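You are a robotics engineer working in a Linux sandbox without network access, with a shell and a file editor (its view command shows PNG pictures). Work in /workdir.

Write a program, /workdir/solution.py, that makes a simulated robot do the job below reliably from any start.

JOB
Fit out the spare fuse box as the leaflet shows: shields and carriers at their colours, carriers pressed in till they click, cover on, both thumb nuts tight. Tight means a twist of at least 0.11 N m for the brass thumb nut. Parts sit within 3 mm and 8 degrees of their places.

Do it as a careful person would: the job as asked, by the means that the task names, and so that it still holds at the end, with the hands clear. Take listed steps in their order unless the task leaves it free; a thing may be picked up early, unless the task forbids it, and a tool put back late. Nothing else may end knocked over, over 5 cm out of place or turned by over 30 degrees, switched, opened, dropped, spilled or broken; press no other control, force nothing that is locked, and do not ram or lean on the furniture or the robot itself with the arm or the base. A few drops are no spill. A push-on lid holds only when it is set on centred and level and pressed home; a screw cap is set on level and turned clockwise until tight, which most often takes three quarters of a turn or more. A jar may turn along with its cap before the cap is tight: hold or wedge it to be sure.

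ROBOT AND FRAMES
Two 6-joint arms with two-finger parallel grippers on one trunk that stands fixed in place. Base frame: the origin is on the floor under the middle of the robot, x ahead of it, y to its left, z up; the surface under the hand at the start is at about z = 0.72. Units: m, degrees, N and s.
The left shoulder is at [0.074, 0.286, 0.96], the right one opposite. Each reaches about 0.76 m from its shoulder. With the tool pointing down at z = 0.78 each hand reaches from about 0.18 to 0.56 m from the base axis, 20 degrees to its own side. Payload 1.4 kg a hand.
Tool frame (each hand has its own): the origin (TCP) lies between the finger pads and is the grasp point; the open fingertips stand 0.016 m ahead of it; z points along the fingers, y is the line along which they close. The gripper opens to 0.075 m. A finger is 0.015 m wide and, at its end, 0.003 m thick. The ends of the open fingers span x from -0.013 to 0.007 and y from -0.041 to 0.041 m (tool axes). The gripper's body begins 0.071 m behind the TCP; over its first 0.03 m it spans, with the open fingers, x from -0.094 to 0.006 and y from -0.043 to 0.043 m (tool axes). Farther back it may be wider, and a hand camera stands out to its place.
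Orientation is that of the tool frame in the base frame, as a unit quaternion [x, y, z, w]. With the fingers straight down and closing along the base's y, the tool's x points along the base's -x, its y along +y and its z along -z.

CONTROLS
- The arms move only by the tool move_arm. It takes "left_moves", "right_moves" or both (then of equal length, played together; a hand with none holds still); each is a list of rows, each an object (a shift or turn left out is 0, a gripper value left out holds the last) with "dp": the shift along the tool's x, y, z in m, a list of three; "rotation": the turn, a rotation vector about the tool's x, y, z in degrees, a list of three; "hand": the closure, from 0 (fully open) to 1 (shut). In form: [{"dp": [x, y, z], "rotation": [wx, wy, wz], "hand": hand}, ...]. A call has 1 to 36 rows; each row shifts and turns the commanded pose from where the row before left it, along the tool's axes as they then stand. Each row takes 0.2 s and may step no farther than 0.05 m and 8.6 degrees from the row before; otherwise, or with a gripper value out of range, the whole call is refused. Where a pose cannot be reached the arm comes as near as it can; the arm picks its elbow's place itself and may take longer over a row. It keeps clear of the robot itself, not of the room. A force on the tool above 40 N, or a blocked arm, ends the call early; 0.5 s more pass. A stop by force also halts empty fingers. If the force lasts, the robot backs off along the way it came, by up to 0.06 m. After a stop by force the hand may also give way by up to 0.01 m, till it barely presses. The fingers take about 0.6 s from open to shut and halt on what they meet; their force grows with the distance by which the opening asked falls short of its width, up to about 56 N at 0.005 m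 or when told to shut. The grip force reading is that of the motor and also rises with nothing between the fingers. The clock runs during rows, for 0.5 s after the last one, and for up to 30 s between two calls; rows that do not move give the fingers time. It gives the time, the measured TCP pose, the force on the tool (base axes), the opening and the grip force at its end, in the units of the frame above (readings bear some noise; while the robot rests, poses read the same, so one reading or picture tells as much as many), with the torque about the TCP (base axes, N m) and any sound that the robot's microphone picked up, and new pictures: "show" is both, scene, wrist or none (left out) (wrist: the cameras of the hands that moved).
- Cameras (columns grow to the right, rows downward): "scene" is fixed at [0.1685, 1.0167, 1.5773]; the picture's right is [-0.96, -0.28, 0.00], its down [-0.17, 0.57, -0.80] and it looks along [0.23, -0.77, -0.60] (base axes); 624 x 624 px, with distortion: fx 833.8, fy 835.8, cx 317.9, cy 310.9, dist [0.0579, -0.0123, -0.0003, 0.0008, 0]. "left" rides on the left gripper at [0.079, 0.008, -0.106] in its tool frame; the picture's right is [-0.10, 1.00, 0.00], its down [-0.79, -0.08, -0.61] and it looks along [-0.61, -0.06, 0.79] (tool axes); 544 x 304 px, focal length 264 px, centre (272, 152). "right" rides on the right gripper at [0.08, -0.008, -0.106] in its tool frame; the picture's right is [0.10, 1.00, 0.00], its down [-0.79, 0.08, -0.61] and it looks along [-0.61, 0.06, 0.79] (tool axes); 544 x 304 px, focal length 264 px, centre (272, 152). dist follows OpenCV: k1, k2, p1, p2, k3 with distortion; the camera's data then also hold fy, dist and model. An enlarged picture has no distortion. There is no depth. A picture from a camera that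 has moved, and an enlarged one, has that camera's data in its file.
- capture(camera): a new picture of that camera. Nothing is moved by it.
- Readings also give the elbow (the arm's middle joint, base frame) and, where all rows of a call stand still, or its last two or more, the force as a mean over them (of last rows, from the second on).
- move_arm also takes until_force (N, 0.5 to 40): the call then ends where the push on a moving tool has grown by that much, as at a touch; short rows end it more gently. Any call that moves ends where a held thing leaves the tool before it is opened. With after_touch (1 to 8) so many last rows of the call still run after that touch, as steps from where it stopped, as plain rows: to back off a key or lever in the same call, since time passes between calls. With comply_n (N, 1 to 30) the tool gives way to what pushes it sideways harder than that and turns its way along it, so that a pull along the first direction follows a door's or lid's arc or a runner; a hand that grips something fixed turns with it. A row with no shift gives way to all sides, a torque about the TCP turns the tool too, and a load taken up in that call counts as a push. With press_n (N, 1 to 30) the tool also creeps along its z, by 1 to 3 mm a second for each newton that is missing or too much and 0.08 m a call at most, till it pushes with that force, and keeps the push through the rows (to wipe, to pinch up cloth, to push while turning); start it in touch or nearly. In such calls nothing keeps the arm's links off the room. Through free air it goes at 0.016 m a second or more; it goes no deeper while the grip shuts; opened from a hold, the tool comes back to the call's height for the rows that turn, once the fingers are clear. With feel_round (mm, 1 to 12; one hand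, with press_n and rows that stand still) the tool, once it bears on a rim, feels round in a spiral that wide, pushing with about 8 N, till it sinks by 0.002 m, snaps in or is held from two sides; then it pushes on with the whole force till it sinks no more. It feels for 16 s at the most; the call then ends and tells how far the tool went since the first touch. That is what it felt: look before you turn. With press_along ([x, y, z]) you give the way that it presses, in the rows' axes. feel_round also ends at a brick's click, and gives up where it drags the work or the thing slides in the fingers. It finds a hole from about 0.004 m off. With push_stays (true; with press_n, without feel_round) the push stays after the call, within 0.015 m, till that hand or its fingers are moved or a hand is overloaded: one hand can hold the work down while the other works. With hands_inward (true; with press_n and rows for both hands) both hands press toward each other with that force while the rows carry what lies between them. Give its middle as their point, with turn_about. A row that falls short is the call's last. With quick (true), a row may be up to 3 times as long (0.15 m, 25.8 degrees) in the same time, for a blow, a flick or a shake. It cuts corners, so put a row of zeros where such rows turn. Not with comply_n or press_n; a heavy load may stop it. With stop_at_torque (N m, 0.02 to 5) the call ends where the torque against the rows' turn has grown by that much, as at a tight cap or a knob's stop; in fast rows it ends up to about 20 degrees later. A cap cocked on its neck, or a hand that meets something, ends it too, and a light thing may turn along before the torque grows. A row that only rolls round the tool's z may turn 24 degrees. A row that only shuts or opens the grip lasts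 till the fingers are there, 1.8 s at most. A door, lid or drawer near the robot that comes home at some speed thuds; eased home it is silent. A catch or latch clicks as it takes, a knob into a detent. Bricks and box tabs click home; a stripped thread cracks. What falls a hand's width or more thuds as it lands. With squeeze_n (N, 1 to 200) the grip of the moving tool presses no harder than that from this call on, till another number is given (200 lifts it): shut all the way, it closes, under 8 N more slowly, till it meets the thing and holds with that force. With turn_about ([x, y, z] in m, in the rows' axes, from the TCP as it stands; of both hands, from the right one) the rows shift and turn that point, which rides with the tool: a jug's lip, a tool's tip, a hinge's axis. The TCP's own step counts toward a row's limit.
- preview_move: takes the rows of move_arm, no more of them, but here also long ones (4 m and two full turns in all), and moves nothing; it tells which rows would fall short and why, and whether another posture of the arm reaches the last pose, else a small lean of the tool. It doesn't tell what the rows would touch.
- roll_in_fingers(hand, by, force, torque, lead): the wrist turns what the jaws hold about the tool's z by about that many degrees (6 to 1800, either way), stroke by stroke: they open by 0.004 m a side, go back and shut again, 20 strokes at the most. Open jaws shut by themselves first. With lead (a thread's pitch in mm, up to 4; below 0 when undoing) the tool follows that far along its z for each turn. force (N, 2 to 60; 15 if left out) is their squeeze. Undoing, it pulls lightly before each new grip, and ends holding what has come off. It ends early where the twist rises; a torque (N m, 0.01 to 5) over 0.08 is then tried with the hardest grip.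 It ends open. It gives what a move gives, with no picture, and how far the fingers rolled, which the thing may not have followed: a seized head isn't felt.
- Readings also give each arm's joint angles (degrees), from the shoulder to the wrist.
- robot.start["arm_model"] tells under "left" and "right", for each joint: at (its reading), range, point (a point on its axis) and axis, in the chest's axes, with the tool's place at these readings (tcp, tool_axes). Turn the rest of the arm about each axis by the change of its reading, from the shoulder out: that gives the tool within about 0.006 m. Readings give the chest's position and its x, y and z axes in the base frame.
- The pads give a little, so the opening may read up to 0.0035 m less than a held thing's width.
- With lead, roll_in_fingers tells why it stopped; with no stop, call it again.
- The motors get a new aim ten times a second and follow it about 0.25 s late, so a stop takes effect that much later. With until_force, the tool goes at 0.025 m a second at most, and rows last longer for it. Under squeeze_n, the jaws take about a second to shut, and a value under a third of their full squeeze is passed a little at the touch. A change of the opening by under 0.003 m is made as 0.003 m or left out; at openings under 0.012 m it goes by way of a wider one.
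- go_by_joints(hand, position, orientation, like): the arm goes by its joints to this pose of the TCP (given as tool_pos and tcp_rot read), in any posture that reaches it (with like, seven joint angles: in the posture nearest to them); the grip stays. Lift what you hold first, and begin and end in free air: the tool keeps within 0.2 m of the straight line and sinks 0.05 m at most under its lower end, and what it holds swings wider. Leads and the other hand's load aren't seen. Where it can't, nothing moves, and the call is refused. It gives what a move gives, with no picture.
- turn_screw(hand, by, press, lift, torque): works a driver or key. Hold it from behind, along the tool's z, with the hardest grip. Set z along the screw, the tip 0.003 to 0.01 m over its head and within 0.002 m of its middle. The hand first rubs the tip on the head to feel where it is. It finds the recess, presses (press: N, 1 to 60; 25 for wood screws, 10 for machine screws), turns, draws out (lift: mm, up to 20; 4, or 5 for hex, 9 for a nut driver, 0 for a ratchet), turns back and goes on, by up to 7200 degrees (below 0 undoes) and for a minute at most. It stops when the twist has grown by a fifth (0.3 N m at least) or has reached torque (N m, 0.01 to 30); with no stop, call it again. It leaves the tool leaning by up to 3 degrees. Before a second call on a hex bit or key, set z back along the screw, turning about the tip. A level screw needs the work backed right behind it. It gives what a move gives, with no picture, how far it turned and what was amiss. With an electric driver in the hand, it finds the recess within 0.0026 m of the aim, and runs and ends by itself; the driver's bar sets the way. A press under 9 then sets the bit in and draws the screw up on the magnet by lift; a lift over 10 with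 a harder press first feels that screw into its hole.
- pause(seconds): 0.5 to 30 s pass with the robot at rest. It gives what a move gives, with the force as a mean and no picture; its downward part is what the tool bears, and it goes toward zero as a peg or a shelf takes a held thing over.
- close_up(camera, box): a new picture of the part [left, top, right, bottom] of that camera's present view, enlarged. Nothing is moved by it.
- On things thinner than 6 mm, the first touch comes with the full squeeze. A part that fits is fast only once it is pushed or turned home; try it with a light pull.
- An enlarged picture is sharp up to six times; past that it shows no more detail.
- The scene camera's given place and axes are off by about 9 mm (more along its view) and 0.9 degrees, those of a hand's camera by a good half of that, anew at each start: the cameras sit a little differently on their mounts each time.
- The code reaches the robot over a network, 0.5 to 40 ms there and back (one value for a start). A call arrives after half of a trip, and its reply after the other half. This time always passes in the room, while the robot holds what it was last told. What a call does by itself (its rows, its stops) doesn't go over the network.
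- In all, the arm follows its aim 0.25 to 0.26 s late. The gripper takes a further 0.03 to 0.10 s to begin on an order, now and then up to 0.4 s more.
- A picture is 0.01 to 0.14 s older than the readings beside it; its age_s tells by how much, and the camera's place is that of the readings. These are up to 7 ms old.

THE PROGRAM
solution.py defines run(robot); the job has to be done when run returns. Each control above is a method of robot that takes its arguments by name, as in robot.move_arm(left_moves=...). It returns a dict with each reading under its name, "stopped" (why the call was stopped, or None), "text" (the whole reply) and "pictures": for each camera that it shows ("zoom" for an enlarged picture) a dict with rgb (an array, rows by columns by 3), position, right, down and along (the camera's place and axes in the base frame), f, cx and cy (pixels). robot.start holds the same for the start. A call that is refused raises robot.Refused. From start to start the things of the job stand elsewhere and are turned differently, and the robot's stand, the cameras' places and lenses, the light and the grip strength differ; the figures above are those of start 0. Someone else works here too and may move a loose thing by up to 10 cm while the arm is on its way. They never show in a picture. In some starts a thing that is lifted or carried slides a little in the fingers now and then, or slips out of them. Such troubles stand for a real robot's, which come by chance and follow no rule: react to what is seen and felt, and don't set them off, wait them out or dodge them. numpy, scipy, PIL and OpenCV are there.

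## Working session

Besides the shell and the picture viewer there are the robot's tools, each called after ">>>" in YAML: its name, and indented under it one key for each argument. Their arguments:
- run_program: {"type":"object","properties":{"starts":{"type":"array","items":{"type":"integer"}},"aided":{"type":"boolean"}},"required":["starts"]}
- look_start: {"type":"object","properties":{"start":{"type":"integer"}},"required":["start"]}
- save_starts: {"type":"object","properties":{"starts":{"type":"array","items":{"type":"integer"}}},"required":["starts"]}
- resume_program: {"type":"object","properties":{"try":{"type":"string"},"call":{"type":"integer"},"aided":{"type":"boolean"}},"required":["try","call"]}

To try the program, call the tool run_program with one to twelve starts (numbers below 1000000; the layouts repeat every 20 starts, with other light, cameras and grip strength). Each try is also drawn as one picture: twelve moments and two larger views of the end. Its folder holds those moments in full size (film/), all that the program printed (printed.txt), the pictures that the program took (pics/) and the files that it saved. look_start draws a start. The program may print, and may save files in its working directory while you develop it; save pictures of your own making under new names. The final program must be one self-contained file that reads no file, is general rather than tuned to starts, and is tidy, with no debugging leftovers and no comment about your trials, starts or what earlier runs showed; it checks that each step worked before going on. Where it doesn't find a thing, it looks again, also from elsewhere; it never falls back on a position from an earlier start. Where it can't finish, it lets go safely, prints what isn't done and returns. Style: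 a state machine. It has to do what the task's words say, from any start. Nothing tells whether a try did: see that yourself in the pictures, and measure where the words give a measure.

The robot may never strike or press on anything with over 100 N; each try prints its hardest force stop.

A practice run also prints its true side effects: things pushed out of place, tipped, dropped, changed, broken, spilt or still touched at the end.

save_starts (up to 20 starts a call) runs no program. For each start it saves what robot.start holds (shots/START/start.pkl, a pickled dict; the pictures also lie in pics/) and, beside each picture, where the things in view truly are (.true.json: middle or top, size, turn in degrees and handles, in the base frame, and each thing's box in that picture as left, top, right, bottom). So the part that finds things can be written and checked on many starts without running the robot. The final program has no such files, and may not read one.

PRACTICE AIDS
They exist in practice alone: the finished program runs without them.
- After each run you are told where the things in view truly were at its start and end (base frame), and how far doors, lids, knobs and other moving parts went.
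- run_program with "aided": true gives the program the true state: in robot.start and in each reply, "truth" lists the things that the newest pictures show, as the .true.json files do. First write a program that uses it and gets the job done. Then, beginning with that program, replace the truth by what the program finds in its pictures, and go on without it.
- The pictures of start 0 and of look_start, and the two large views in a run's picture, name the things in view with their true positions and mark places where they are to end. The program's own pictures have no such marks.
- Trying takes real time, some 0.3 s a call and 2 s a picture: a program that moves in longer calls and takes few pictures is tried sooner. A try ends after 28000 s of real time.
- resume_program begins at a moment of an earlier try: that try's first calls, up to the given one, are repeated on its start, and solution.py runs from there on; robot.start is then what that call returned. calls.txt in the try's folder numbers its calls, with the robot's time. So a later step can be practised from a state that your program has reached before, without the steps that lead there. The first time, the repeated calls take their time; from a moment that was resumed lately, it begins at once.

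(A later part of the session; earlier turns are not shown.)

```bash
cd /workdir && cat src/e_arm.py
```

```text
# ---------------------------------------------------------------- the arms

JOINTS = [0, 1, 3, 4, 5, 6]             # among the seven readings
ELBOW = 2
STIFFNESS = np.radians([80, 80, 80, 10, 10, 10])        # N m a degree
DOWN = np.diag([-1.0, 1, -1])
TRUNK = 0.155           # a hand that stays this far ahead is clear of the robot's body
CLEAR = 0.81            # the hands and their loads travel at this height, over the studs


class Setback(Exception):
    """A step did not go as meant; the job takes stock and tries again."""


def hand_pose(p, yaw=0.0, lean=0.0):
    """Fingers down, the camera on the robot's side at yaw 0; the hand leans to the camera's side."""
    return pose(p, rot(Z, yaw) @ rot(Y, -lean) @ DOWN)


def heading_of(T):
    return yaw_of(T @ pose(R=DOWN))


class Chain:
    """An arm's joints, as the robot's own model gives them."""

    def __init__(self, start, side):
        model = start['arm_model'][side]
        chest = pose(start['chest position'], square(np.array(start['chest axes']).T))
        self.zero = np.array(model['at'])[JOINTS]
        self.low, self.high = np.array(model['range'])[JOINTS].T
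        self.points = apply(chest, np.array(model['point'])[JOINTS])
        self.axes = unit(np.array(model['axis'])[JOINTS] @ chest[:3, :3].T)
        self.tool = chest @ pose(model['tcp'], square(np.array(model['tool_axes']).T))

    def forward(self, q):
        """The tool's pose, and its shift and turn for a degree of each joint."""
        T, axes, points = np.eye(4), [], []
        for axis, point, angle in zip(self.axes, self.points, q - self.zero):
            axes.append(T[:3, :3] @ axis)
            points.append(apply(T, point))
            R = rot(axis, angle)
            T = T @ pose(point - R @ point, R)
        T = T @ self.tool
        return T, np.radians(np.c_[np.cross(axes, T[:3, 3] - np.array(points)), axes].T)

    def inverse(self, goal, q):
        stretched = 0
        for _ in range(30):
            T, J = self.forward(q)
            miss = np.r_[goal[:3, 3] - T[:3, 3], rotvec(goal[:3, :3] @ T[:3, :3].T)]
            if np.abs(miss).max() < 2e-6:
                return q
            step = np.linalg.solve(J.T @ J + 1e-10 * np.eye(6), J.T @ miss)
            q = q + step * min(1, 25 / np.abs(step).max())
            stretched += q[ELBOW] < 18
            if stretched == 4:
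                break
            q[ELBOW] = max(q[ELBOW], 18)
        return None

    def room(self, q):
        """Degrees to the nearest limit; a nearly straight elbow counts as one."""
        return min((q - self.low).min(), (self.high - q).min(), (q[ELBOW] - 24) / 2)


class Lag:
    """How many degrees the joints come to rest short of their aims, learnt by a Kalman filter.

    It learns each joint's friction and sag, and by what twist the robot's aim differs from ours.
    """

    FRICTION = np.array([0.33, 0.34, 0.56, 0.7, 0.58, 0.58])
    LOAD = np.array([0, 140, 80, 0, 0, 0])
    NOISE = np.array([0.12, 0.2, 0.28, 0.25, 0.15, 0.16])
    DRIFT = np.array([0.04, 0.08, 0.12, 0.12, 0.04, 0.04])

    def __init__(self, chain):
        self.chain, self.x = chain, np.zeros(18)
        self.cov = np.diag(np.r_[[0.08] * 6, [0.15] * 6, [0] * 6] ** 2)

    def forget_aim(self):
        self.x[12:], self.cov[12:], self.cov[:, 12:] = 0, 0, 0
        self.cov[12:, 12:] = np.diag(spread(0.7, 0.1) ** 2)

    def model(self, q, way):
        T, J = self.chain.forward(q)
        H = np.c_[np.diag(way), np.eye(6), np.linalg.solve(J, lever(T[:3, 3] - (0.4, 0, 0.85)))]
        return way * (self.FRICTION - self.LOAD * J[2]) + H @ self.x, H

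    def learn(self, path, aim, q):
        """Take in where the joints came to rest at the end of a path through free air."""
        way = np.sign(path[-1] - path[-2])
        steady = np.cumprod(way * np.diff(path, axis=0)[::-1] >= 0, axis=0)
        run = (way * steady * np.diff(path, axis=0)[::-1]).sum(0)
        lag, H = self.model(q, way)
        miss = aim - q - lag
        self.cov[6:12, 6:12] += np.diag(self.DRIFT ** 2) * (min(np.ptp(path, axis=0).max() / 30, 1) + 0.02)
        k = run > 0.3
        doubt = H[k] @ self.cov @ H[k].T + np.diag(self.NOISE[k] ** 2)
        if k.any() and miss[k] @ np.linalg.solve(doubt, miss[k]) < 60:
            gain = self.cov @ H[k].T @ np.linalg.inv(doubt)
            self.x, self.cov = self.x + gain @ miss[k], self.cov - gain @ H[k] @ self.cov


class Arm:
    """One arm with its hand and camera. Poses are true ones, as far as the camera has taught.

    The joints are springs with friction, so each is aimed past its goal by its lag, and is
    aimed at where it stands when it is to stay.
    """

    def __init__(self, robot, side):
        self.robot, self.side, self.sign = robot, side, 1 if side == 'left' else -1
        self.chain = Chain(robot.start, side)
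        self.stand, self.offsets, self.lag = np.zeros(3), np.zeros(6), Lag(self.chain)
        self.sightings, self.wide = [], View(robot.start['pictures'][side])
        self.held, self.in_hand = None, None        # a part, and its pose in the tool's frame
        self.clicked = self.slipped = False
        self.read(robot.start)
        self.lose_step()
        picture = robot.start['pictures'][side]
        axes = np.array([picture[k] for k in ('right', 'down', 'along')]).T
        self.mount = inv(self.tool) @ pose(picture['position'], square(axes))
        self.finger_mount, self.mount_cov = self.mount, np.diag(spread(4, 0.4) ** 2)

    # -- where it is

    def read(self, reply):
        self.reply = reply
        q = np.array(reply[self.side + '_joint angles'])[JOINTS]
        T, J = self.chain.forward(q)
        J, miss = J[:3], np.array(reply[self.side + '_tool_pos']) - T[:3, 3]
        self.q = q + J.T @ np.linalg.solve(J @ J.T + 1e-6 * np.eye(3), miss)
        self.gap = reply[self.side + '_finger_gap']
        self.clicked |= any(line.startswith('heard') and 'snap' in line for line in reply['text'].splitlines())
        self.twist = reply[self.side + '_moment'][2]

    def forward(self, q):
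        T, J = self.chain.forward(q + self.offsets)
        return pose(self.stand) @ T, J

    def inverse(self, T, near=None):
        """The readings at which the tool is at T, or None."""
        if near is None:
            out = T[:3, 3] - self.chain.points[0]
            heading = np.degrees(np.arctan2(out[1], out[0]))
            roll = wrap(heading - heading_of(T))
            near = np.array([-self.sign * heading, 45, 70, 55, 90, -self.sign * roll])
        q = self.chain.inverse(pose(-self.stand) @ T, near + self.offsets)
        return None if q is None else q - self.offsets

    def room(self, *poses):
        """The least joint room at these tool poses; below 0 if one is out of reach."""
        qs = (self.inverse(T) for T in poses)
        return min(-9 if q is None else self.chain.room(q) for q in qs)

    @property
    def tool(self):
        return self.forward(self.q)[0]

    @property
    def camera(self):
        return self.tool @ self.mount

    # -- moving

    def send(self, aims, rest=0, **options):
        """Aim the joints at each of these angles in turn, then wait `rest` rows.

        The robot rounds each row, so what is rounded off is made up for in the next one.
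        """
        rows, longest = [], np.array([0.04, np.radians(20 if options.get('quick') else 8)])
        for aim in aims:
            for n in itertools.count(1):
                poses = [self.chain.forward(q)[0] for q in np.linspace(self.aim, aim, n + 1)]
                if all((norm(untwist(inv(a) @ b).reshape(2, 3)) < longest).all() for a, b in zip(poses, poses[1:])):
                    break
            for T in poses[1:]:
                step = untwist(inv(self.aimed) @ T)
                dp, rotation = step[:3].round(4), np.degrees(step[3:]).round(2)
                rows.append({'dp': dp.tolist(), 'rotation': rotation.tolist()})
                self.aimed = self.aimed @ twist(np.r_[dp, np.radians(rotation)])
            self.aim = np.array(aim)
        rows += [{}] * rest
        for k in range(0, len(rows), 36):
            self.play(rows[k:k + 36], **options)

    def lose_step(self):
        """The robot has changed its aim; till it is known again, take it to be where the tool is."""
        self.aim, self.aimed, self.in_step = self.q.copy(), self.chain.forward(self.q)[0], False

    def play(self, rows, **options):
        try:
            self.read(self.robot.move_arm(**{self.side + '_moves': rows}, **options))
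            trouble = self.reply['stopped']
        except self.robot.Refused as refusal:
            trouble = str(refusal)
        if trouble:
            self.slipped |= 'left the tool' in trouble
            self.lose_step()
            raise Setback(trouble)
        if 'out of reach' in self.reply['text']:
            P('!! short', self.reply['text'][:200])
            self.lose_step()

    def led(self, path):
        """The aims that draw the joints along a path against their friction."""
        stays = np.abs(path - self.q).max(0) < 0.1
        way, aims = np.zeros(6), []
        for q, step in zip(path[1:], np.diff(path, axis=0)):
            way = np.where(stays | (np.abs(step) < 0.01), way, np.sign(step))
            if not aims:
                aims.append(self.q + self.lag.model(self.q, 0.8 * way)[0])
            aims.append(np.where(stays, self.q, q) + self.lag.model(q, way)[0])
        return aims

    def path_to(self, goal, pace, start):
        """Joint angles along a straight line to a tool pose, `pace` m apart."""
        here = self.forward(start)[0]
        close = norm(untwist(inv(here) @ goal)[3:]) < 0.5
        end = self.inverse(goal, start if close else None)
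        if end is None or self.chain.room(end) < 1.5:
            raise Setback(f'the {self.side} hand does not reach there')
        n = int(max(norm(goal[:3, 3] - here[:3, 3]), np.abs(end - start).max() * 0.005) / pace) + 1
        path = []
        for s in np.arange(1, n + 1) / n:
            q = start + s * (end - start)
            T = pose(here[:3, 3] + s * (goal - here)[:3, 3], self.forward(q)[0][:3, :3])
            on_line = self.inverse(T, q)
            path.append(q if on_line is None or self.chain.room(on_line) < 1.5 else on_line)
        return path

    def move(self, *goals, pace=0.025, rest=3, free=True):
        """Go straight to each tool pose in turn; `free` if nothing is touched on the way."""
        path = [self.q]
        for goal in goals:
            path += self.path_to(goal, pace, path[-1])
        path = np.array(path)
        self.send(self.led(path), rest)
        if free and not self.in_step:
            self.get_in_step()
        elif free and rest:
            self.lag.learn(path, self.aim, self.q)

    def rise(self, by, **options):
        """Go straight up, or as nearly so as the joints allow."""
        goal = shift(z=by) @ self.tool
        if self.room(goal) > 1.5:
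            return self.move(goal, **options)
        J = self.forward(self.q)[1] * np.array([1, 1, 1, 0.05, 0.05, 0.05])[:, None]
        step = np.linalg.solve(J.T @ J + 1e-7 * np.eye(6), J[2] * by)
        end = np.clip(self.q + step, self.chain.low + 2, self.chain.high - 2)
        self.send(self.led(np.linspace(self.q, end, 5)), rest=3)

    def holds_fast(self):
        """Whether a light pull upward leaves the held part where it is."""
        low = self.tool[2, 3]
        self.rise(0.01, pace=0.005, free=False)
        P('  pull', (self.tool[2, 3] - low) / MM)
        return self.tool[2, 3] - low < 0.004

    def travel(self, goal):
        """Go up, over and down to a tool pose."""
        points = hand_points(round(self.gap / MM))
        if self.held:
            points = np.r_[points, apply(self.in_hand, self.held.kind.shape.P)]
        dip = lambda T: max(0, CLEAR - apply(T, points)[:, 2].min())
        ends = [shift(z=dip(T)) @ T for T in (self.tool, goal)]
        if np.abs(untwist(inv(self.tool) @ goal) / spread(40, 15)).max() < 1:
            ends = []
        elif self.room(ends[0]) < 1.5:
            self.rise((ends.pop(0) - self.tool)[2, 3])
        elif self.held:
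            more = max(dip(self.forward(q)[0]) for q in self.path_to(ends[1], 0.03, self.inverse(ends[0])))
            higher = [shift(z=more) @ T for T in ends]
            ends = higher if more > 0.01 and self.room(*higher) > 3 else ends
        self.move(*ends, goal, pace=0.03, rest=4)

    def park(self):
        self.travel(hand_pose((0.3, self.sign * 0.44, 0.95)))

    def hover(self, place):
        """Bring the held part to a pose in free air."""
        self.move(place @ inv(self.in_hand), pace=0.012)

    def lead(self, *places, pace=0.002, rest=2):
        """Lead the held part through these poses; the soft joints give way where it touches."""
        self.move(*(T @ inv(self.in_hand) for T in places), pace=pace, rest=rest, free=False)

    def bend(self, newtons, point, q):
        """How far past `q` the joints are aimed so that a point of the tool presses straight down."""
        T, J = self.forward(q)
        rate = J[2] + np.cross(J[3:].T, T[:3, :3] @ point)[:, 2]
        return self.lag.model(q, np.zeros(6))[0] - newtons * np.degrees(rate) / STIFFNESS

    def push(self, newtons, point, since):
        self.send(np.linspace(self.aim, self.q + self.bend(newtons, point, since), 5)[1:], rest=3)

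    def swing(self, axis, grip, heading):
        """Carry the hand round the z axis of a frame to a heading; `grip` is its pose in that frame."""
        start, path = heading_of(self.tool), [self.q]
        for angle in np.linspace(start, heading, int(abs(heading - start) / 13) + 2)[1:]:
            path.append(self.inverse(axis @ turn(Z, angle - heading_of(axis @ grip)) @ grip, path[-1]))
            if path[-1] is None or self.chain.room(path[-1]) < 1.5:
                raise Setback(f'the {self.side} hand does not get round')
        self.send(self.led(np.array(path)), rest=1, quick=True)

    def get_in_step(self):
        """In free air, make the robot's own aim known again, after a call that has changed it."""
        self.lose_step()
        self.read(self.robot.go_by_joints(
            hand=self.side, position=self.aimed[:3, 3].tolist(), like=np.insert(self.q, 2, 0).tolist(),
            orientation=Rotation.from_matrix(self.aimed[:3, :3]).as_quat().tolist()))
        self.in_step = not self.reply['stopped']
        self.lag.forget_aim()

    def grip(self, gap, squeeze=None):
        """Open the fingers to a gap; at 0 they shut on what is there."""
        options = {} if squeeze is None else {'squeeze_n': squeeze}
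        self.play([{'hand': float(np.clip(1 - gap / OPEN, 0, 1))}, {}, {}], **options)

    # -- seeing

    def look(self, around=None, zoom=2):
        """A picture, or an enlarged one around a point in the camera's frame."""
        if around is None:
            return View(self.robot.capture(camera=self.side)['pictures'][self.side])
        size = np.array([self.wide.width, self.wide.height])
        part = size // 16 * round(16 / zoom)
        corner = np.clip(self.wide.project(np.asarray(around)) - part / 2, 0, size - part).astype(int)
        box = np.r_[corner, corner + part].tolist()
        return View(self.robot.close_up(camera=self.side, box=box)['pictures']['zoom'])

    def hiders(self):
        """The hand's own parts in the camera's frame."""
        return [s.moved(inv(self.mount), 0.5 * MM) for s in hand_solids(self.gap)]

    def find_fingers(self):
        """Learn how the camera sits on the hand from the outline of the open fingers."""
        guess, shape = inv(self.mount), fingers_shape(self.gap)
        view = self.look(apply(guess, (0.006, 0, -0.015)), 2)
        ray = unit(apply(guess, FINGERTIP))
        fits = [Fit([view], shape, guess, spread(4, 0.4), search=12, start=pose(ray * k * MM) @ guess)
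                for k in range(-14, 15, 2)]
        best = max(fits, key=lambda fit: fit.score)
        if best.score < 0.55:
            return False
        self.mount = self.finger_mount = inv(best.T)
        self.mount_cov = best.cov + np.diag(spread(0.3, 0.25) ** 2)
        return True

    def calibrate(self, base, fit):
        """Learn the joints' errors from one more sight of the base, which stands at `base`."""
        seen = base @ inv(fit.T)
        carry = np.kron(np.eye(2), base[:3, :3]) @ lever(inv(fit.T)[:3, 3])
        cov = 4 * carry @ fit.cov @ carry.T + np.diag(spread(0.7, 0.15) ** 2)
        self.sightings.append((self.q, seen, np.linalg.inv(cov)))
        prior = np.zeros((14, 14))
        prior[:8, :8] = np.diag(np.array([0.02, 0.02, 3, 1, 1, 3, 2, 3]) ** -2.0)
        prior[8:, 8:] = np.linalg.inv(self.mount_cov)
        x = np.r_[self.stand[:2], self.offsets, untwist(self.mount @ inv(self.finger_mount))]
        for _ in range(3):
            H, g = prior.copy(), -prior @ x
            for q, seen, weight in self.sightings:
                tool, joints = self.forward(q)
                camera = tool @ self.mount
                carry = lever((camera - tool)[:3, 3])
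                J = np.c_[np.eye(6)[:, :2], carry @ joints, carry @ np.kron(np.eye(2), tool[:3, :3])]
                miss = np.r_[(seen - camera)[:3, 3], rotvec(seen[:3, :3] @ camera[:3, :3].T)]
                trust = 1 / (1 + miss @ weight @ miss / 30) if len(self.sightings) > 5 else 1
                H, g = H + trust * J.T @ weight @ J, g + trust * J.T @ weight @ miss
            x = x + np.linalg.solve(H, g)
            self.stand, self.offsets = np.r_[x[:2], 0], x[2:8]
            self.mount = twist(x[8:]) @ self.finger_mount
```

```bash
cd /workdir && cat src/f_find.py src/g_plan.py
```

```text
# ---------------------------------------------------------------- finding things

def tints(rgb):
    """How strongly colours are blue, yellow, red and green."""
    r, g, b = np.moveaxis(rgb, -1, 0)
    top = rgb.max(-1) + 15
    return {'blue': (b - r) / top - 0.5 * np.maximum(g - b, 0) / top,
            'yellow': (np.minimum(r, g) - b - np.abs(r - g)) / top,
            'red': (r - np.maximum(g, b) - 2 * np.maximum(g - b, 0)) / top,
            'green': (g - np.maximum(r, b)) / top * 1.5}


def blobs(field, levels, smallest=12):
    """Outlines of the patches in which a field passes each of the levels."""
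    for level in levels:
        mask = cv2.morphologyEx((field > level).astype(np.uint8), cv2.MORPH_OPEN, np.ones((3, 3)))
        for outline in cv2.findContours(mask, cv2.RETR_EXTERNAL, cv2.CHAIN_APPROX_SIMPLE)[0]:
            if cv2.contourArea(outline) >= smallest:
                yield cv2.convexHull(outline)[:, 0].astype(np.float32)


def centroid(outline):
    m = cv2.moments(outline)
    return np.array([m['m10'], m['m01']]) / m['m00']


def on_level(view, camera, uv, z):
    """Where the rays through pixels meet the level z."""
    rays = view.rays(uv) @ camera[:3, :3].T
    return camera[:3, 3] + rays * (z - camera[2, 3]) / np.minimum(rays[..., 2:], -0.02)


def on_table(point):
    return 0.2 < point[0] < 0.73 and abs(point[1]) < 0.72


def label_places():
    return np.array([(-45.85, way_y(way), 0) for way in range(6)]) * MM


def labels_agree(view, T, hiders):
    """Whether the coloured labels that show have their ways' colours, with the base at T."""
    votes = []
    for place, colour in zip(label_places(), WAYS):
        C = apply(T, place + np.array([(x, y, 0) for x in (-4.6, 4.6) for y in (-8, 0, 8)]) * MM)
        uv = view.project(C)
        free = view.inside(uv) & (C[:, 2] > 0.02)
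        for solid in hiders:
            free &= ~solid.hides(np.zeros(3), C)
        if free.sum() >= 3 and colour != 'white':
            tint = tints(np.median(view.colours(uv[free]), axis=0))
            votes.append(max(tint, key=tint.get) == colour and tint[colour] > 0.06)
    return sum(votes) >= 2 and sum(votes) > 0.6 * len(votes)


def find_base(view, camera, hiders, doubt):
    """The base's fit, from its row of coloured labels; `doubt` is that of the camera's pose."""
    spots = []
    for colour, field in tints(view.blurred(0.8)).items():
        for outline in blobs(field, (0.15, 0.3)):
            area = cv2.contourArea(on_level(view, camera, outline, PLATE)[:, :2].astype(np.float32))
            if 90 < area / MM ** 2 < 450:
                spots.append((WAYS.index(colour), on_level(view, camera, centroid(outline), PLATE)))
    places, guesses = label_places(), []
    for (i, a), (j, b) in itertools.combinations(sorted(spots, key=lambda s: s[0]), 2):
        if i < j and 0.8 < norm(b - a) / norm(places[j] - places[i]) < 1.25:
            R = rot(Z, np.degrees(np.arctan2(a[0] - b[0], b[1] - a[1])))
            T = pose((a + b) / 2 - R @ (places[i] + places[j]) / 2, R)
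            backing = {k for k, p in spots if norm(apply(T, places[k]) - p) < 0.007}
            guesses.append((len(backing) + (j - i) / 10, T))
    fits = []
    for _, T in sorted(guesses, key=lambda g: -g[0])[:6]:
        guess = inv(camera) @ T
        rough = Fit([view], BASE, guess, doubt, hiders, reach=5, tags=('label',))
        fit = Fit([view], BASE, guess, doubt, hiders, reach=5, start=rough.T)
        if fit.share('label')[0] > 0.5 and fit.score > 0.3 and labels_agree(view, fit.T, hiders):
            fits.append(fit)
    return max(fits, key=lambda fit: fit.score, default=None)


class Part:
    """A loose part: its sort, colour and pose, and how well it was seen."""

    def __init__(self, kind, colour, T, score=0.0, fallen=False):
        self.kind, self.colour, self.T, self.score, self.fallen = kind, colour, T, score, fallen
        self.place = None

    def __str__(self):
        return f'{self.colour} {self.kind.name}'

    @property
    def middle(self):
        return apply(self.T, self.kind.middle)

    @property
    def lying(self):
        return tilt_of(self.T) > 45

    def solid(self, grow=0.0):
        return self.kind.solid.moved(self.T, grow)


ON_SIDE = turn(X, 90)
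STANCES = (np.eye(4), ON_SIDE, turn(X, -90), turn(X, 180), turn(Y, 90), turn(Y, -90))      # on each face
RESTS = (   # a sort, its pose on a floor at z = 0, and the box in mm that shows as one patch
    (SHIELD, np.eye(4), (-24, -12, 0), (24, 12, 12)),
    (CARRIER, shift(z=0.019), (-22, -10, 14), (22, 10, 22)),
    (CARRIER, shift(z=0.019), (-22, -10, 0), (22, 10, 22)),
    (CARRIER, shift(z=0.010) @ ON_SIDE, (-22, -10, 14), (22, 10, 22)),
    (CARRIER, shift(z=0.010) @ ON_SIDE, (-22, -10, 0), (22, 10, 22)),
    (COVER, np.eye(4), (-32, -117, 40), (32, 117, 41)),
    (NUT, np.eye(4), (-8.5, -8.5, 0), (8.5, 8.5, 12)))


def paleness(rgb):
    return rgb.min(-1) / (rgb.max(-1) + 1)


def colour_name(kind, rgb):
    """The name of a colour that this sort of part may have, or None."""
    r, g, b = rgb
    if kind is NUT:
        return 'brass' if paleness(rgb) < 0.65 and 0.66 * r < g < 0.98 * r and b < g and r > 50 else None
    tint = tints(rgb)
    best = max(tint, key=tint.get)
    if kind is not COVER and tint[best] > 0.2:
        return best
    if paleness(rgb) > 0.72 and rgb.max() > 140:
        return 'cream' if kind is COVER else 'white'
    return None


def colour_of(view, kind, T, hiders=()):
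    """The colour of a part at T in the camera's frame; None unless its faces and marks look right."""
    faces = []
    for paint, normal, spots in kind.shape.faces:
        C = apply(T, spots)
        uv, facing = view.project(C), -unit(C.mean(0)) @ T[:3, :3] @ normal
        free = view.inside(uv)
        for solid in hiders:
            free &= ~solid.hides(np.zeros(3), C)
        if facing > 0.4 and free.mean() > 0.6:
            faces.append((facing * free.sum(), paint, view.colours(uv[free])))
    painted = lambda name: [rgb for _, paint, rgb in sorted(faces, key=lambda f: -f[0]) if paint == name]
    if not painted('own'):
        return None
    own = np.median(painted('own')[0], axis=0)
    even = lambda rgb: np.mean(norm(rgb - np.median(rgb, axis=0)) < 0.3 * rgb.max() + 10) > 0.75
    marks = [np.sort(rgb.max(1))[:2].mean() < 0.75 * own.max() for rgb in painted('hole')]
    marks += [paleness(grey) > 0.6 and norm(grey - own) > 0.25 * own.max() and even(rgb)
              for rgb in painted('window') for grey in [np.median(rgb, axis=0)]]
    marks = marks or [np.median(paleness(rgb)) > 0.65 and np.median(rgb) > 130 and even(rgb)
                      for rgb in painted('pale')[:1]]
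    if not (marks and all(marks) and even(painted('own')[0])):
        return None
    name = colour_name(kind, own)
    shaded = [colour_name(kind, np.median(rgb, axis=0)) for rgb in painted('own')[1:] + painted('hole')]
    return 'yellow' if name == 'white' and shaded.count('yellow') > len(shaded) / 2 else name


def convincing(fit):
    """Whether both a part's outline and its smaller marks were found."""
    body, count = fit.share('body')
    marks = max(fit.share('mark', 'blade')[0], fit.share('inside')[0], fit.share('handle')[0] - 0.2)
    return count >= 25 and body > 0.55 and fit.score > 0.64 and marks > 0.45


def outline_of(view, kind, T):
    return cv2.convexHull(view.project(apply(T, corners(kind.lo, kind.hi))).astype(np.float32))


def stands_out(view, kind, T):
    """Whether a pale part at T is paler than what lies around it."""
    outline = outline_of(view, kind, T).round().astype(np.int32)
    masks = [cv2.fillConvexPoly(np.zeros((view.height, view.width), np.uint8), outline, 1)]
    masks += [cv2.dilate(masks[0], np.ones((size, size))) for size in (7, 11)]
    light = view.blurred(0.7).min(-1)
    return np.percentile(light[masks[2] > masks[1]], 75) < 0.78 * np.percentile(light[masks[0] > 0], 80)


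def patch_guesses(view, camera, outline, rest):
    """Poses in which a resting part would show as this patch, each with its overlap."""
    kind, stance, lo, hi = rest
    box = apply(stance, corners(lo, hi) * MM)
    middle, area, back = box.mean(0), cv2.contourArea(outline), inv(camera)
    spot = on_level(view, camera, centroid(outline), TRAY - 0.001 + middle[2])
    if not on_table(spot):
        return []
    guesses = []
    for yaw in [0] if kind is NUT else range(0, 180, 3 if kind is COVER else 9):
        T = pose(spot, rot(Z, yaw)) @ pose(-middle)
        shown = cv2.convexHull(view.project(apply(back @ T, box)).astype(np.float32))[:, 0]
        size = cv2.contourArea(shown)
        if not 0.3 < area / size < 2.2:
            return []
        common = cv2.intersectConvexConvex(shown, outline)[0]
        guesses.append((common / (size + area - common), yaw))
    overlap, yaw = max(guesses)
    ways = (0, 180) if kind is CARRIER and tilt_of(stance) > 45 else (0,)
    slides = (0, -0.02, 0.02, -0.04, 0.04) if kind is COVER else (0,)
    return [(overlap, pose(spot, rot(Z, yaw + way)) @ shift(y=slide) @ pose(-middle) @ stance)
            for way in ways for slide in slides]


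def find_parts(view, camera, hiders):
    """All loose parts that a picture shows resting in the trays or on the table."""
    rgb = view.blurred(0.7)
    fields = [(field, (0.2, 0.35), (SHIELD, CARRIER)) for field in tints(rgb).values()]
    fields.append((rgb.min(-1), range(120, 245, 20), (SHIELD, CARRIER, COVER, NUT)))
    fields.append(((rgb[..., 1] - rgb[..., 2]) / (rgb.max(-1) + 15), (0.15, 0.3, 0.42), (NUT,)))
    guesses = []
    for field, levels, kinds in fields:
        for outline in blobs(field, levels, 60):
            for rest in RESTS:
                if rest[0] in kinds:
                    guesses += [(overlap, rest[0], T) for overlap, T in
                                patch_guesses(view, camera, outline, rest) if overlap > 0.5]
    tried, found = [], []
    for _, kind, T in sorted(guesses, key=lambda g: -g[0]):
        if any(k is kind and norm((T - U)[:3, 3]) < 0.004 and abs(T[:3, 0] @ U[:3, 0]) > 0.97
               and T[:3, 2] @ U[:3, 2] > 0.9 for k, U in tried):
            continue
        tried.append((kind, T))
        fit = Fit([view], kind.shape, inv(camera) @ T, resting_doubt(kind, T), hiders, 3.5, 10 if kind is COVER else 5)
        if convincing(fit):
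            colour = colour_of(view, kind, fit.T, hiders)
            if colour in ('white', 'cream') and not stands_out(view, kind, fit.T):
                colour = None
            if colour or kind is CARRIER:
                found.append((Part(kind, colour, camera @ fit.T, fit.score), outline_of(view, kind, fit.T)))
    kept = []
    for part, outline in sorted(found, key=lambda f: -f[0].score - 0.05 * bool(f[0].colour)):
        if all(cv2.intersectConvexConvex(outline, other)[0] < 0.5 * min(map(cv2.contourArea, (outline, other)))
               for _, other in kept):
            kept.append((part, outline))
    return [part for part, _ in kept if part.colour]


def resting_doubt(kind, T):
    """How a resting part may differ from a guess: along the floor much, off it little."""
    up = np.abs(T[2, :3]) > 0.7
    return np.r_[np.where(up, 3 * MM, 10 * MM), np.radians(np.where(up & (kind is not NUT), 10, 1))]


# ---------------------------------------------------------------- finding a fallen part

def edge_field(view):
    """Each pixel's edge as a vector at twice its angle, of length 1 where the edge is clear."""
    gx, gy = (cv2.Sobel(view.blurred(0.6), -1, dx, 1 - dx, scale=0.25) for dx in (1, 0))
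    field = np.stack([(gx * gx - gy * gy).sum(-1), 2 * (gx * gy).sum(-1)], -1)
    return field / (norm(field)[..., None] + 16 ** 2)


def paint_field(view, colour):
    """How much each pixel looks like a colour, from -1 to 1."""
    rgb = view.blurred(0.8)
    r, g, b = np.moveaxis(rgb + 1, -1, 0) / (rgb.max(-1) + 15)
    if colour == 'brass':
        signs = (g - b - 0.25) / 0.1, (g / r - 0.66) / 0.05, (1 - g / r) / 0.05
    elif colour == 'white':
        signs = (paleness(rgb) - 0.72) / 0.08, (rgb.max(-1) / np.median(rgb.max(-1)) - 1) / 0.3
    elif colour == 'cream':
        warm = np.maximum((g - b - 0.03) / 0.04, (rgb.min(-1) - 210) / 20)
        signs = (g / r - 0.86) / 0.05, (paleness(rgb) - 0.55) / 0.08, warm
    else:
        signs = [(tints(rgb)[colour] - 0.2) / 0.1]
    return np.clip(np.min(signs, axis=0), -1, 1)


@functools.cache
def aspects(shape):
    """Ways to look at a shape, some of its edge samples, and which of these show from each way."""
    ways = unit(np.random.default_rng(0).normal(size=(600, 3)))
    k = np.arange(0, len(shape.P), len(shape.P) // 130 + 1)
    return ways, k, np.array([np.isin(k, shape.seen_from(0.25 * way)[0]) for way in ways])


class Hunt:
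    """Looks in one picture for a part that may lie any way up, with a swarm of poses.

    A pose of the swarm is a rotation R and the place p of the part's middle, in the camera's frame.
    """

    def __init__(self, view, camera, part, near, hiders, solids):
        self.view, self.camera, self.kind, self.near = view, camera, part.kind, near
        self.hiders, self.solids, self.rng = hiders, solids, np.random.default_rng(0)
        rays = view.rays(np.indices((view.width, view.height)).T.reshape(-1, 2))
        hidden = np.any([solid.hides(np.zeros(3), rays) for solid in hiders], axis=0)
        self.free = cv2.erode(np.float32(~hidden).reshape(view.height, view.width), np.ones((3, 3)))
        self.edges = edge_field(view) * self.free[..., None]
        self.paints = {paints: paint_field(view, colour) * self.free
                       for paints, colour in ((('own', 'wall'), part.colour), (('pale',), 'cream'))}

    def at(self, field, C):
        uv = self.view.project(C).astype(np.float32)
        return cv2.remap(field, uv[..., 0], uv[..., 1], cv2.INTER_LINEAR)

    def merits(self, R, p, blur):
        """How well poses agree with the picture's edges and colours."""
        kind, shape = self.kind, self.kind.shape
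        placed = lambda P: (P - kind.middle) @ R.transpose(0, 2, 1) + p[:, None]
        ways, k, shows = aspects(shape)
        eye = unit(-np.einsum('nji,nj->ni', R, p))
        P = shape.P[k] + 0.7 * shape.out[k] * shape.radius[k, None]
        C = placed(P)
        t = placed(P + shape.along[k]) - C
        u, v = np.moveaxis(t[..., :2] - C[..., :2] * t[..., 2:] / C[..., 2:], -1, 0)
        edge = self.at(cv2.GaussianBlur(self.edges, (0, 0), blur), C) * max(1, blur / 1.5)
        found = (edge[..., 0] * (v * v - u * u) - edge[..., 1] * 2 * u * v) / (u * u + v * v + 1e-9)
        weight = shows[(eye @ ways.T).argmax(1)] * np.minimum(np.hypot(u, v), 1) / shows.sum(1).mean()
        merit = (weight * (np.minimum(found, 0.8) - 0.25 * self.at(self.free, C))).sum(1)
        for paints, field in self.paints.items():
            faces = [(spots, np.maximum(eye @ normal, 0)) for paint, normal, spots in shape.faces if paint in paints]
            agreed = sum(facing * self.at(field, placed(spots)).sum(1) for spots, facing in faces)
            merit += 0.25 * agreed / (sum(facing * len(spots) for spots, facing in faces) + 2)
        return merit - self.oddness(self.camera[2, :3] @ R, apply(self.camera, p))

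    def oddness(self, ups, middles):
        """How unlikely poses are: in the table or in other things, reared up, or far from the search."""
        size = self.kind.size
        heights = np.abs(ups) @ size
        sunk = np.maximum(TABLE - 0.004 - middles[:, 2] + heights / 2, 0)
        inside = sum(solid.depth(middles) > -0.002 for solid in self.solids)
        far = np.maximum(norm((middles - self.near)[:, :2]) - 0.15, 0)
        return 20 * sunk + inside + 0.15 * (heights - size.min()) / size.max() + 0.6 * far

    def shaken(self, R, p, steps):
        """The poses moved at random, their corners by about so many mm."""
        size, d = self.kind.size, self.rng.normal(size=(len(p), 7)) * steps[:, None] * MM
        R = R @ Rotation.from_rotvec(2 * d[:, :3] / np.sqrt(size @ size - size ** 2)).as_matrix()
        return R, p * (1 + 4 * d[:, 6:]) + np.einsum('nij,nj->ni', R, d[:, 3:6] * (0.6 + size / 0.08))

    def seeds(self, count=30000):
        """Poses that put the part's colour on pixels of that colour, most of them near the search."""
        view, camera, kind, rng = self.view, self.camera, self.kind, self.rng
        uv = np.indices((view.width, view.height)).T.reshape(-1, 2)
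        weight = np.exp(-norm((on_level(view, camera, uv, PLATE) - self.near)[:, :2]) / 0.06)
        weight *= (self.paints['own', 'wall'].ravel() > 0.3) + 1e-6
        uv = rng.choice(uv, count, p=weight / weight.sum())
        stances = rng.choice([T[:3, :3] for T in STANCES if np.abs(T[2, :3]) @ kind.size < 0.1], count)
        R = camera[:3, :3].T @ Rotation.from_rotvec(rng.uniform(0, 2 * np.pi, (count, 1)) * Z).as_matrix() @ stances
        R = self.shaken(R, np.zeros((count, 3)), np.full(count, 9))[0]
        spots = np.concatenate([spots for paint, _, spots in kind.shape.faces if paint in ('own', 'wall')])
        spots = np.einsum('nij,nj->ni', R, rng.choice(spots - kind.middle, count))
        up = camera[2, :3]
        heights = TABLE + rng.uniform(0, 0.035, count) + np.abs(up @ R) @ kind.size / 2 + spots @ up
        return R, apply(inv(camera), on_level(view, camera, uv, heights[:, None])) - spots

    def best(self):
        """The likeliest pose of the part as a fit, and its merit."""
        R, p = self.seeds()
        merits = self.merits(R, p, 3.5)
        for k in range(14):
            kept, blur = int(1500 * 0.72 ** k) + 10, 1 + 2.5 * 0.75 ** k
            tries = 8000 // kept
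            parents = np.repeat(np.argsort(-merits)[:kept], tries)
            steps = blur * self.rng.uniform(0.2, 1.5, len(parents)) * (np.arange(len(parents)) % tries > 0)
            R, p = self.shaken(R[parents], p[parents], steps)
            merits = self.merits(R, p, blur)
            heirs = np.arange(kept) * tries + merits.reshape(kept, tries).argmax(1)
            R, p, merits = R[heirs], p[heirs], merits[heirs]
        guesses = (righted(self.kind, self.camera @ pose(*one) @ pose(-self.kind.middle)) for one in zip(p, R))
        fits = [Fit([self.view], self.kind.shape, inv(self.camera) @ T, spread(5, 8), self.hiders, 2.5) for T in guesses]
        T = np.array([fit.T @ pose(self.kind.middle) for fit in fits])
        return max(zip(fits, self.merits(T[:, :3, :3], T[:, :3, 3], 1)), key=lambda pair: pair[0].score + pair[1])


def righted(kind, T):
    """Of the poses in which a shield or a nut looks the same, the most nearly upright and square."""
    if kind in (SHIELD, NUT) and T[2, 2] < 0:
        T = T @ shift(z=kind.size[2]) @ turn(X, 180)
    return T @ turn(Z, -np.degrees(np.arctan2(T[2, 0], T[2, 1]))) if kind is NUT else T


# ---------------------------------------------------------------- choosing a grip

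SPARE = 0.012           # the fingers come down this much wider than a part
LET_GO = 0.005          # and open by this much to leave it


def clearance(T, gap, solids):
    """The least distance from the hand at T to these bodies and to the trays' floor."""
    P = apply(T, hand_points(round(gap / MM)))
    near = (solid for solid in solids if solid.depth(T[:3, 3]) > -0.2)
    return min([P[:, 2].min() - TRAY + 0.002] + [-solid.depth(P).max() for solid in near])


class Grip:
    """A way to hold a box of a part: the tool's pose in the part's frame, and the width between the pads."""

    def __init__(self, stance, box, yaw, lean, aside=0.0, depth=None):
        self.yaw, self.lean, self.aside = yaw, lean, aside
        stance = turn(Z, -yaw) @ stance
        box = apply(stance, box)
        lo, hi = box.min(0), box.max(0)
        bottom = lo[2] if depth is None else max(lo[2] + 0.004 + 0.003 * bool(aside), hi[2] - depth)
        hand = hand_pose((0, 0, 0), 0, lean)
        tips = apply(hand, (FINGERTIP, HEEL))
        middle = (lo + hi) / 2 - 0.6 * tips[0] - 0.4 * tips[1]
        hand[:3, 3] = middle[0] + aside, middle[1], bottom - tips[:, 2].min()
        self.T, (self.length, self.width, _), self.depth = inv(stance) @ hand, hi - lo, hi[2] - bottom
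        self.shallow = depth is not None and depth < 0.012

    @property
    def cost(self):
        """Deep grips across the short way of a part, with a little lean, hold best."""
        return abs(self.lean - 10) / 25 + abs(self.width - 0.02) * 30 + abs(self.aside) * 200 + 2 * self.shallow


LEANS = (-30, -20, -10, 0, 10, 20, 28, 35)


def nut_grip(yaw, lean):
    grip = Grip(np.eye(4), NUT.handle, 0, lean)
    grip.yaw, grip.T = yaw, turn(Z, yaw) @ grip.T
    return grip


def fitting_grips(part):
    """The grips with which a standing part can be put in its place."""
    if part.kind is NUT:
        return [nut_grip(yaw, lean) for yaw in range(0, 360, 30) for lean in LEANS]
    yaws = range(0, 360, 180 if part.kind is COVER else 90)
    return [Grip(np.eye(4), part.kind.handle, yaw, lean) for yaw in yaws for lean in LEANS]


def salvage_grips(part):
    """The grips with which a part can be lifted from wherever it lies."""
    stances = [S for S in STANCES if S[2, :3] @ part.T[2, :3] > 0.45]
    asides = {COVER: (0,), NUT: (0,)}.get(part.kind, (0, 0.006, -0.006, 0.014, -0.014))
    depths = (0.018,) if part.kind in (NUT, COVER) else (0.018, 0.008)
    choices = itertools.product(stances, part.kind.holds, range(0, 360, 90), (-38, *LEANS, 42), asides, depths)
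    return [grip for grip in itertools.starmap(Grip, choices)
            if grip.width + SPARE < OPEN and abs(grip.aside) < grip.length / 3]


def strain(arm, T, gap, solids, steepest=44, brush=2):
    """How hard it is to work at a tool pose and above it; infinite where it can't be done.

    The hand may tilt by `steepest` degrees, and the soft arm may brush things by `brush` mm.
    """
    tilt = 180 - tilt_of(T)
    room = arm.room(T) if tilt < steepest else 0
    if room > 3.5:
        room = min(room, arm.room(shift(z=0.085) @ T) + 1)
    free = clearance(T, gap, solids) / MM if room > 3.5 else -np.inf
    if free < -brush:
        return np.inf
    return (max(0, 14 - room) / 5 + max(0, 4 - free) / 2 + max(0, 1 - free) * 4
            + abs(heading_of(T)) / 200 + max(0, tilt - 44) / 6)


class Plan:
    """An arm, its grip on a part, and where and how it leaves the part."""

    def __init__(self, cost=np.inf, arm=None, part=None, grip=None, goal=None, side=0, spin=0):
        self.cost, self.arm, self.part, self.grip = cost, arm, part, grip
        self.goal, self.side, self.spin = goal, side, turn(Z, spin)


class Planner:
    """Finds the easiest way to take one part to a goal; `misses` are the grips that have failed on it."""

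    def __init__(self, arms, part, grips, solids, misses=()):
        self.arms, self.part, self.solids, self.misses = arms, part, solids, misses
        self.grips, self.known = sorted(grips, key=lambda grip: grip.cost), {}

    def pick_cost(self, arm, grip):
        part = self.part
        if part is not arm.held and (arm, grip) not in self.known:
            solids = self.solids + [limb.moved(part.T) for limb in part.kind.limbs if part.lying]
            self.known[arm, grip] = (grip.cost + self.misses.count((arm.side, grip.yaw)) ** 2
                                     + strain(arm, part.T @ grip.T, grip.width + SPARE, solids, brush=2 + 3 * part.fallen))
        return self.known.get((arm, grip), 0.0)

    def plan(self, goal, world, limit=np.inf):
        """The best plan to a goal; it has no arm if none costs less than the limit."""
        best, entries = Plan(limit), goal.entries(world)
        spins = range(0, 360, 30 if self.part.kind is NUT else 180)
        for grip, arm, side, spin in itertools.product(self.grips, self.arms, entries, spins):
            if grip.cost >= best.cost:
                continue
            cost = self.pick_cost(arm, grip) + goal.bother(grip, side)
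            if cost < best.cost:
                cost += max(strain(arm, T @ turn(Z, spin) @ grip.T, grip.width + LET_GO, self.solids, goal.steepest)
                            for T in entries[side])
            if cost < best.cost:
                best = Plan(cost, arm, self.part, grip, goal, side, spin)
        return best
```

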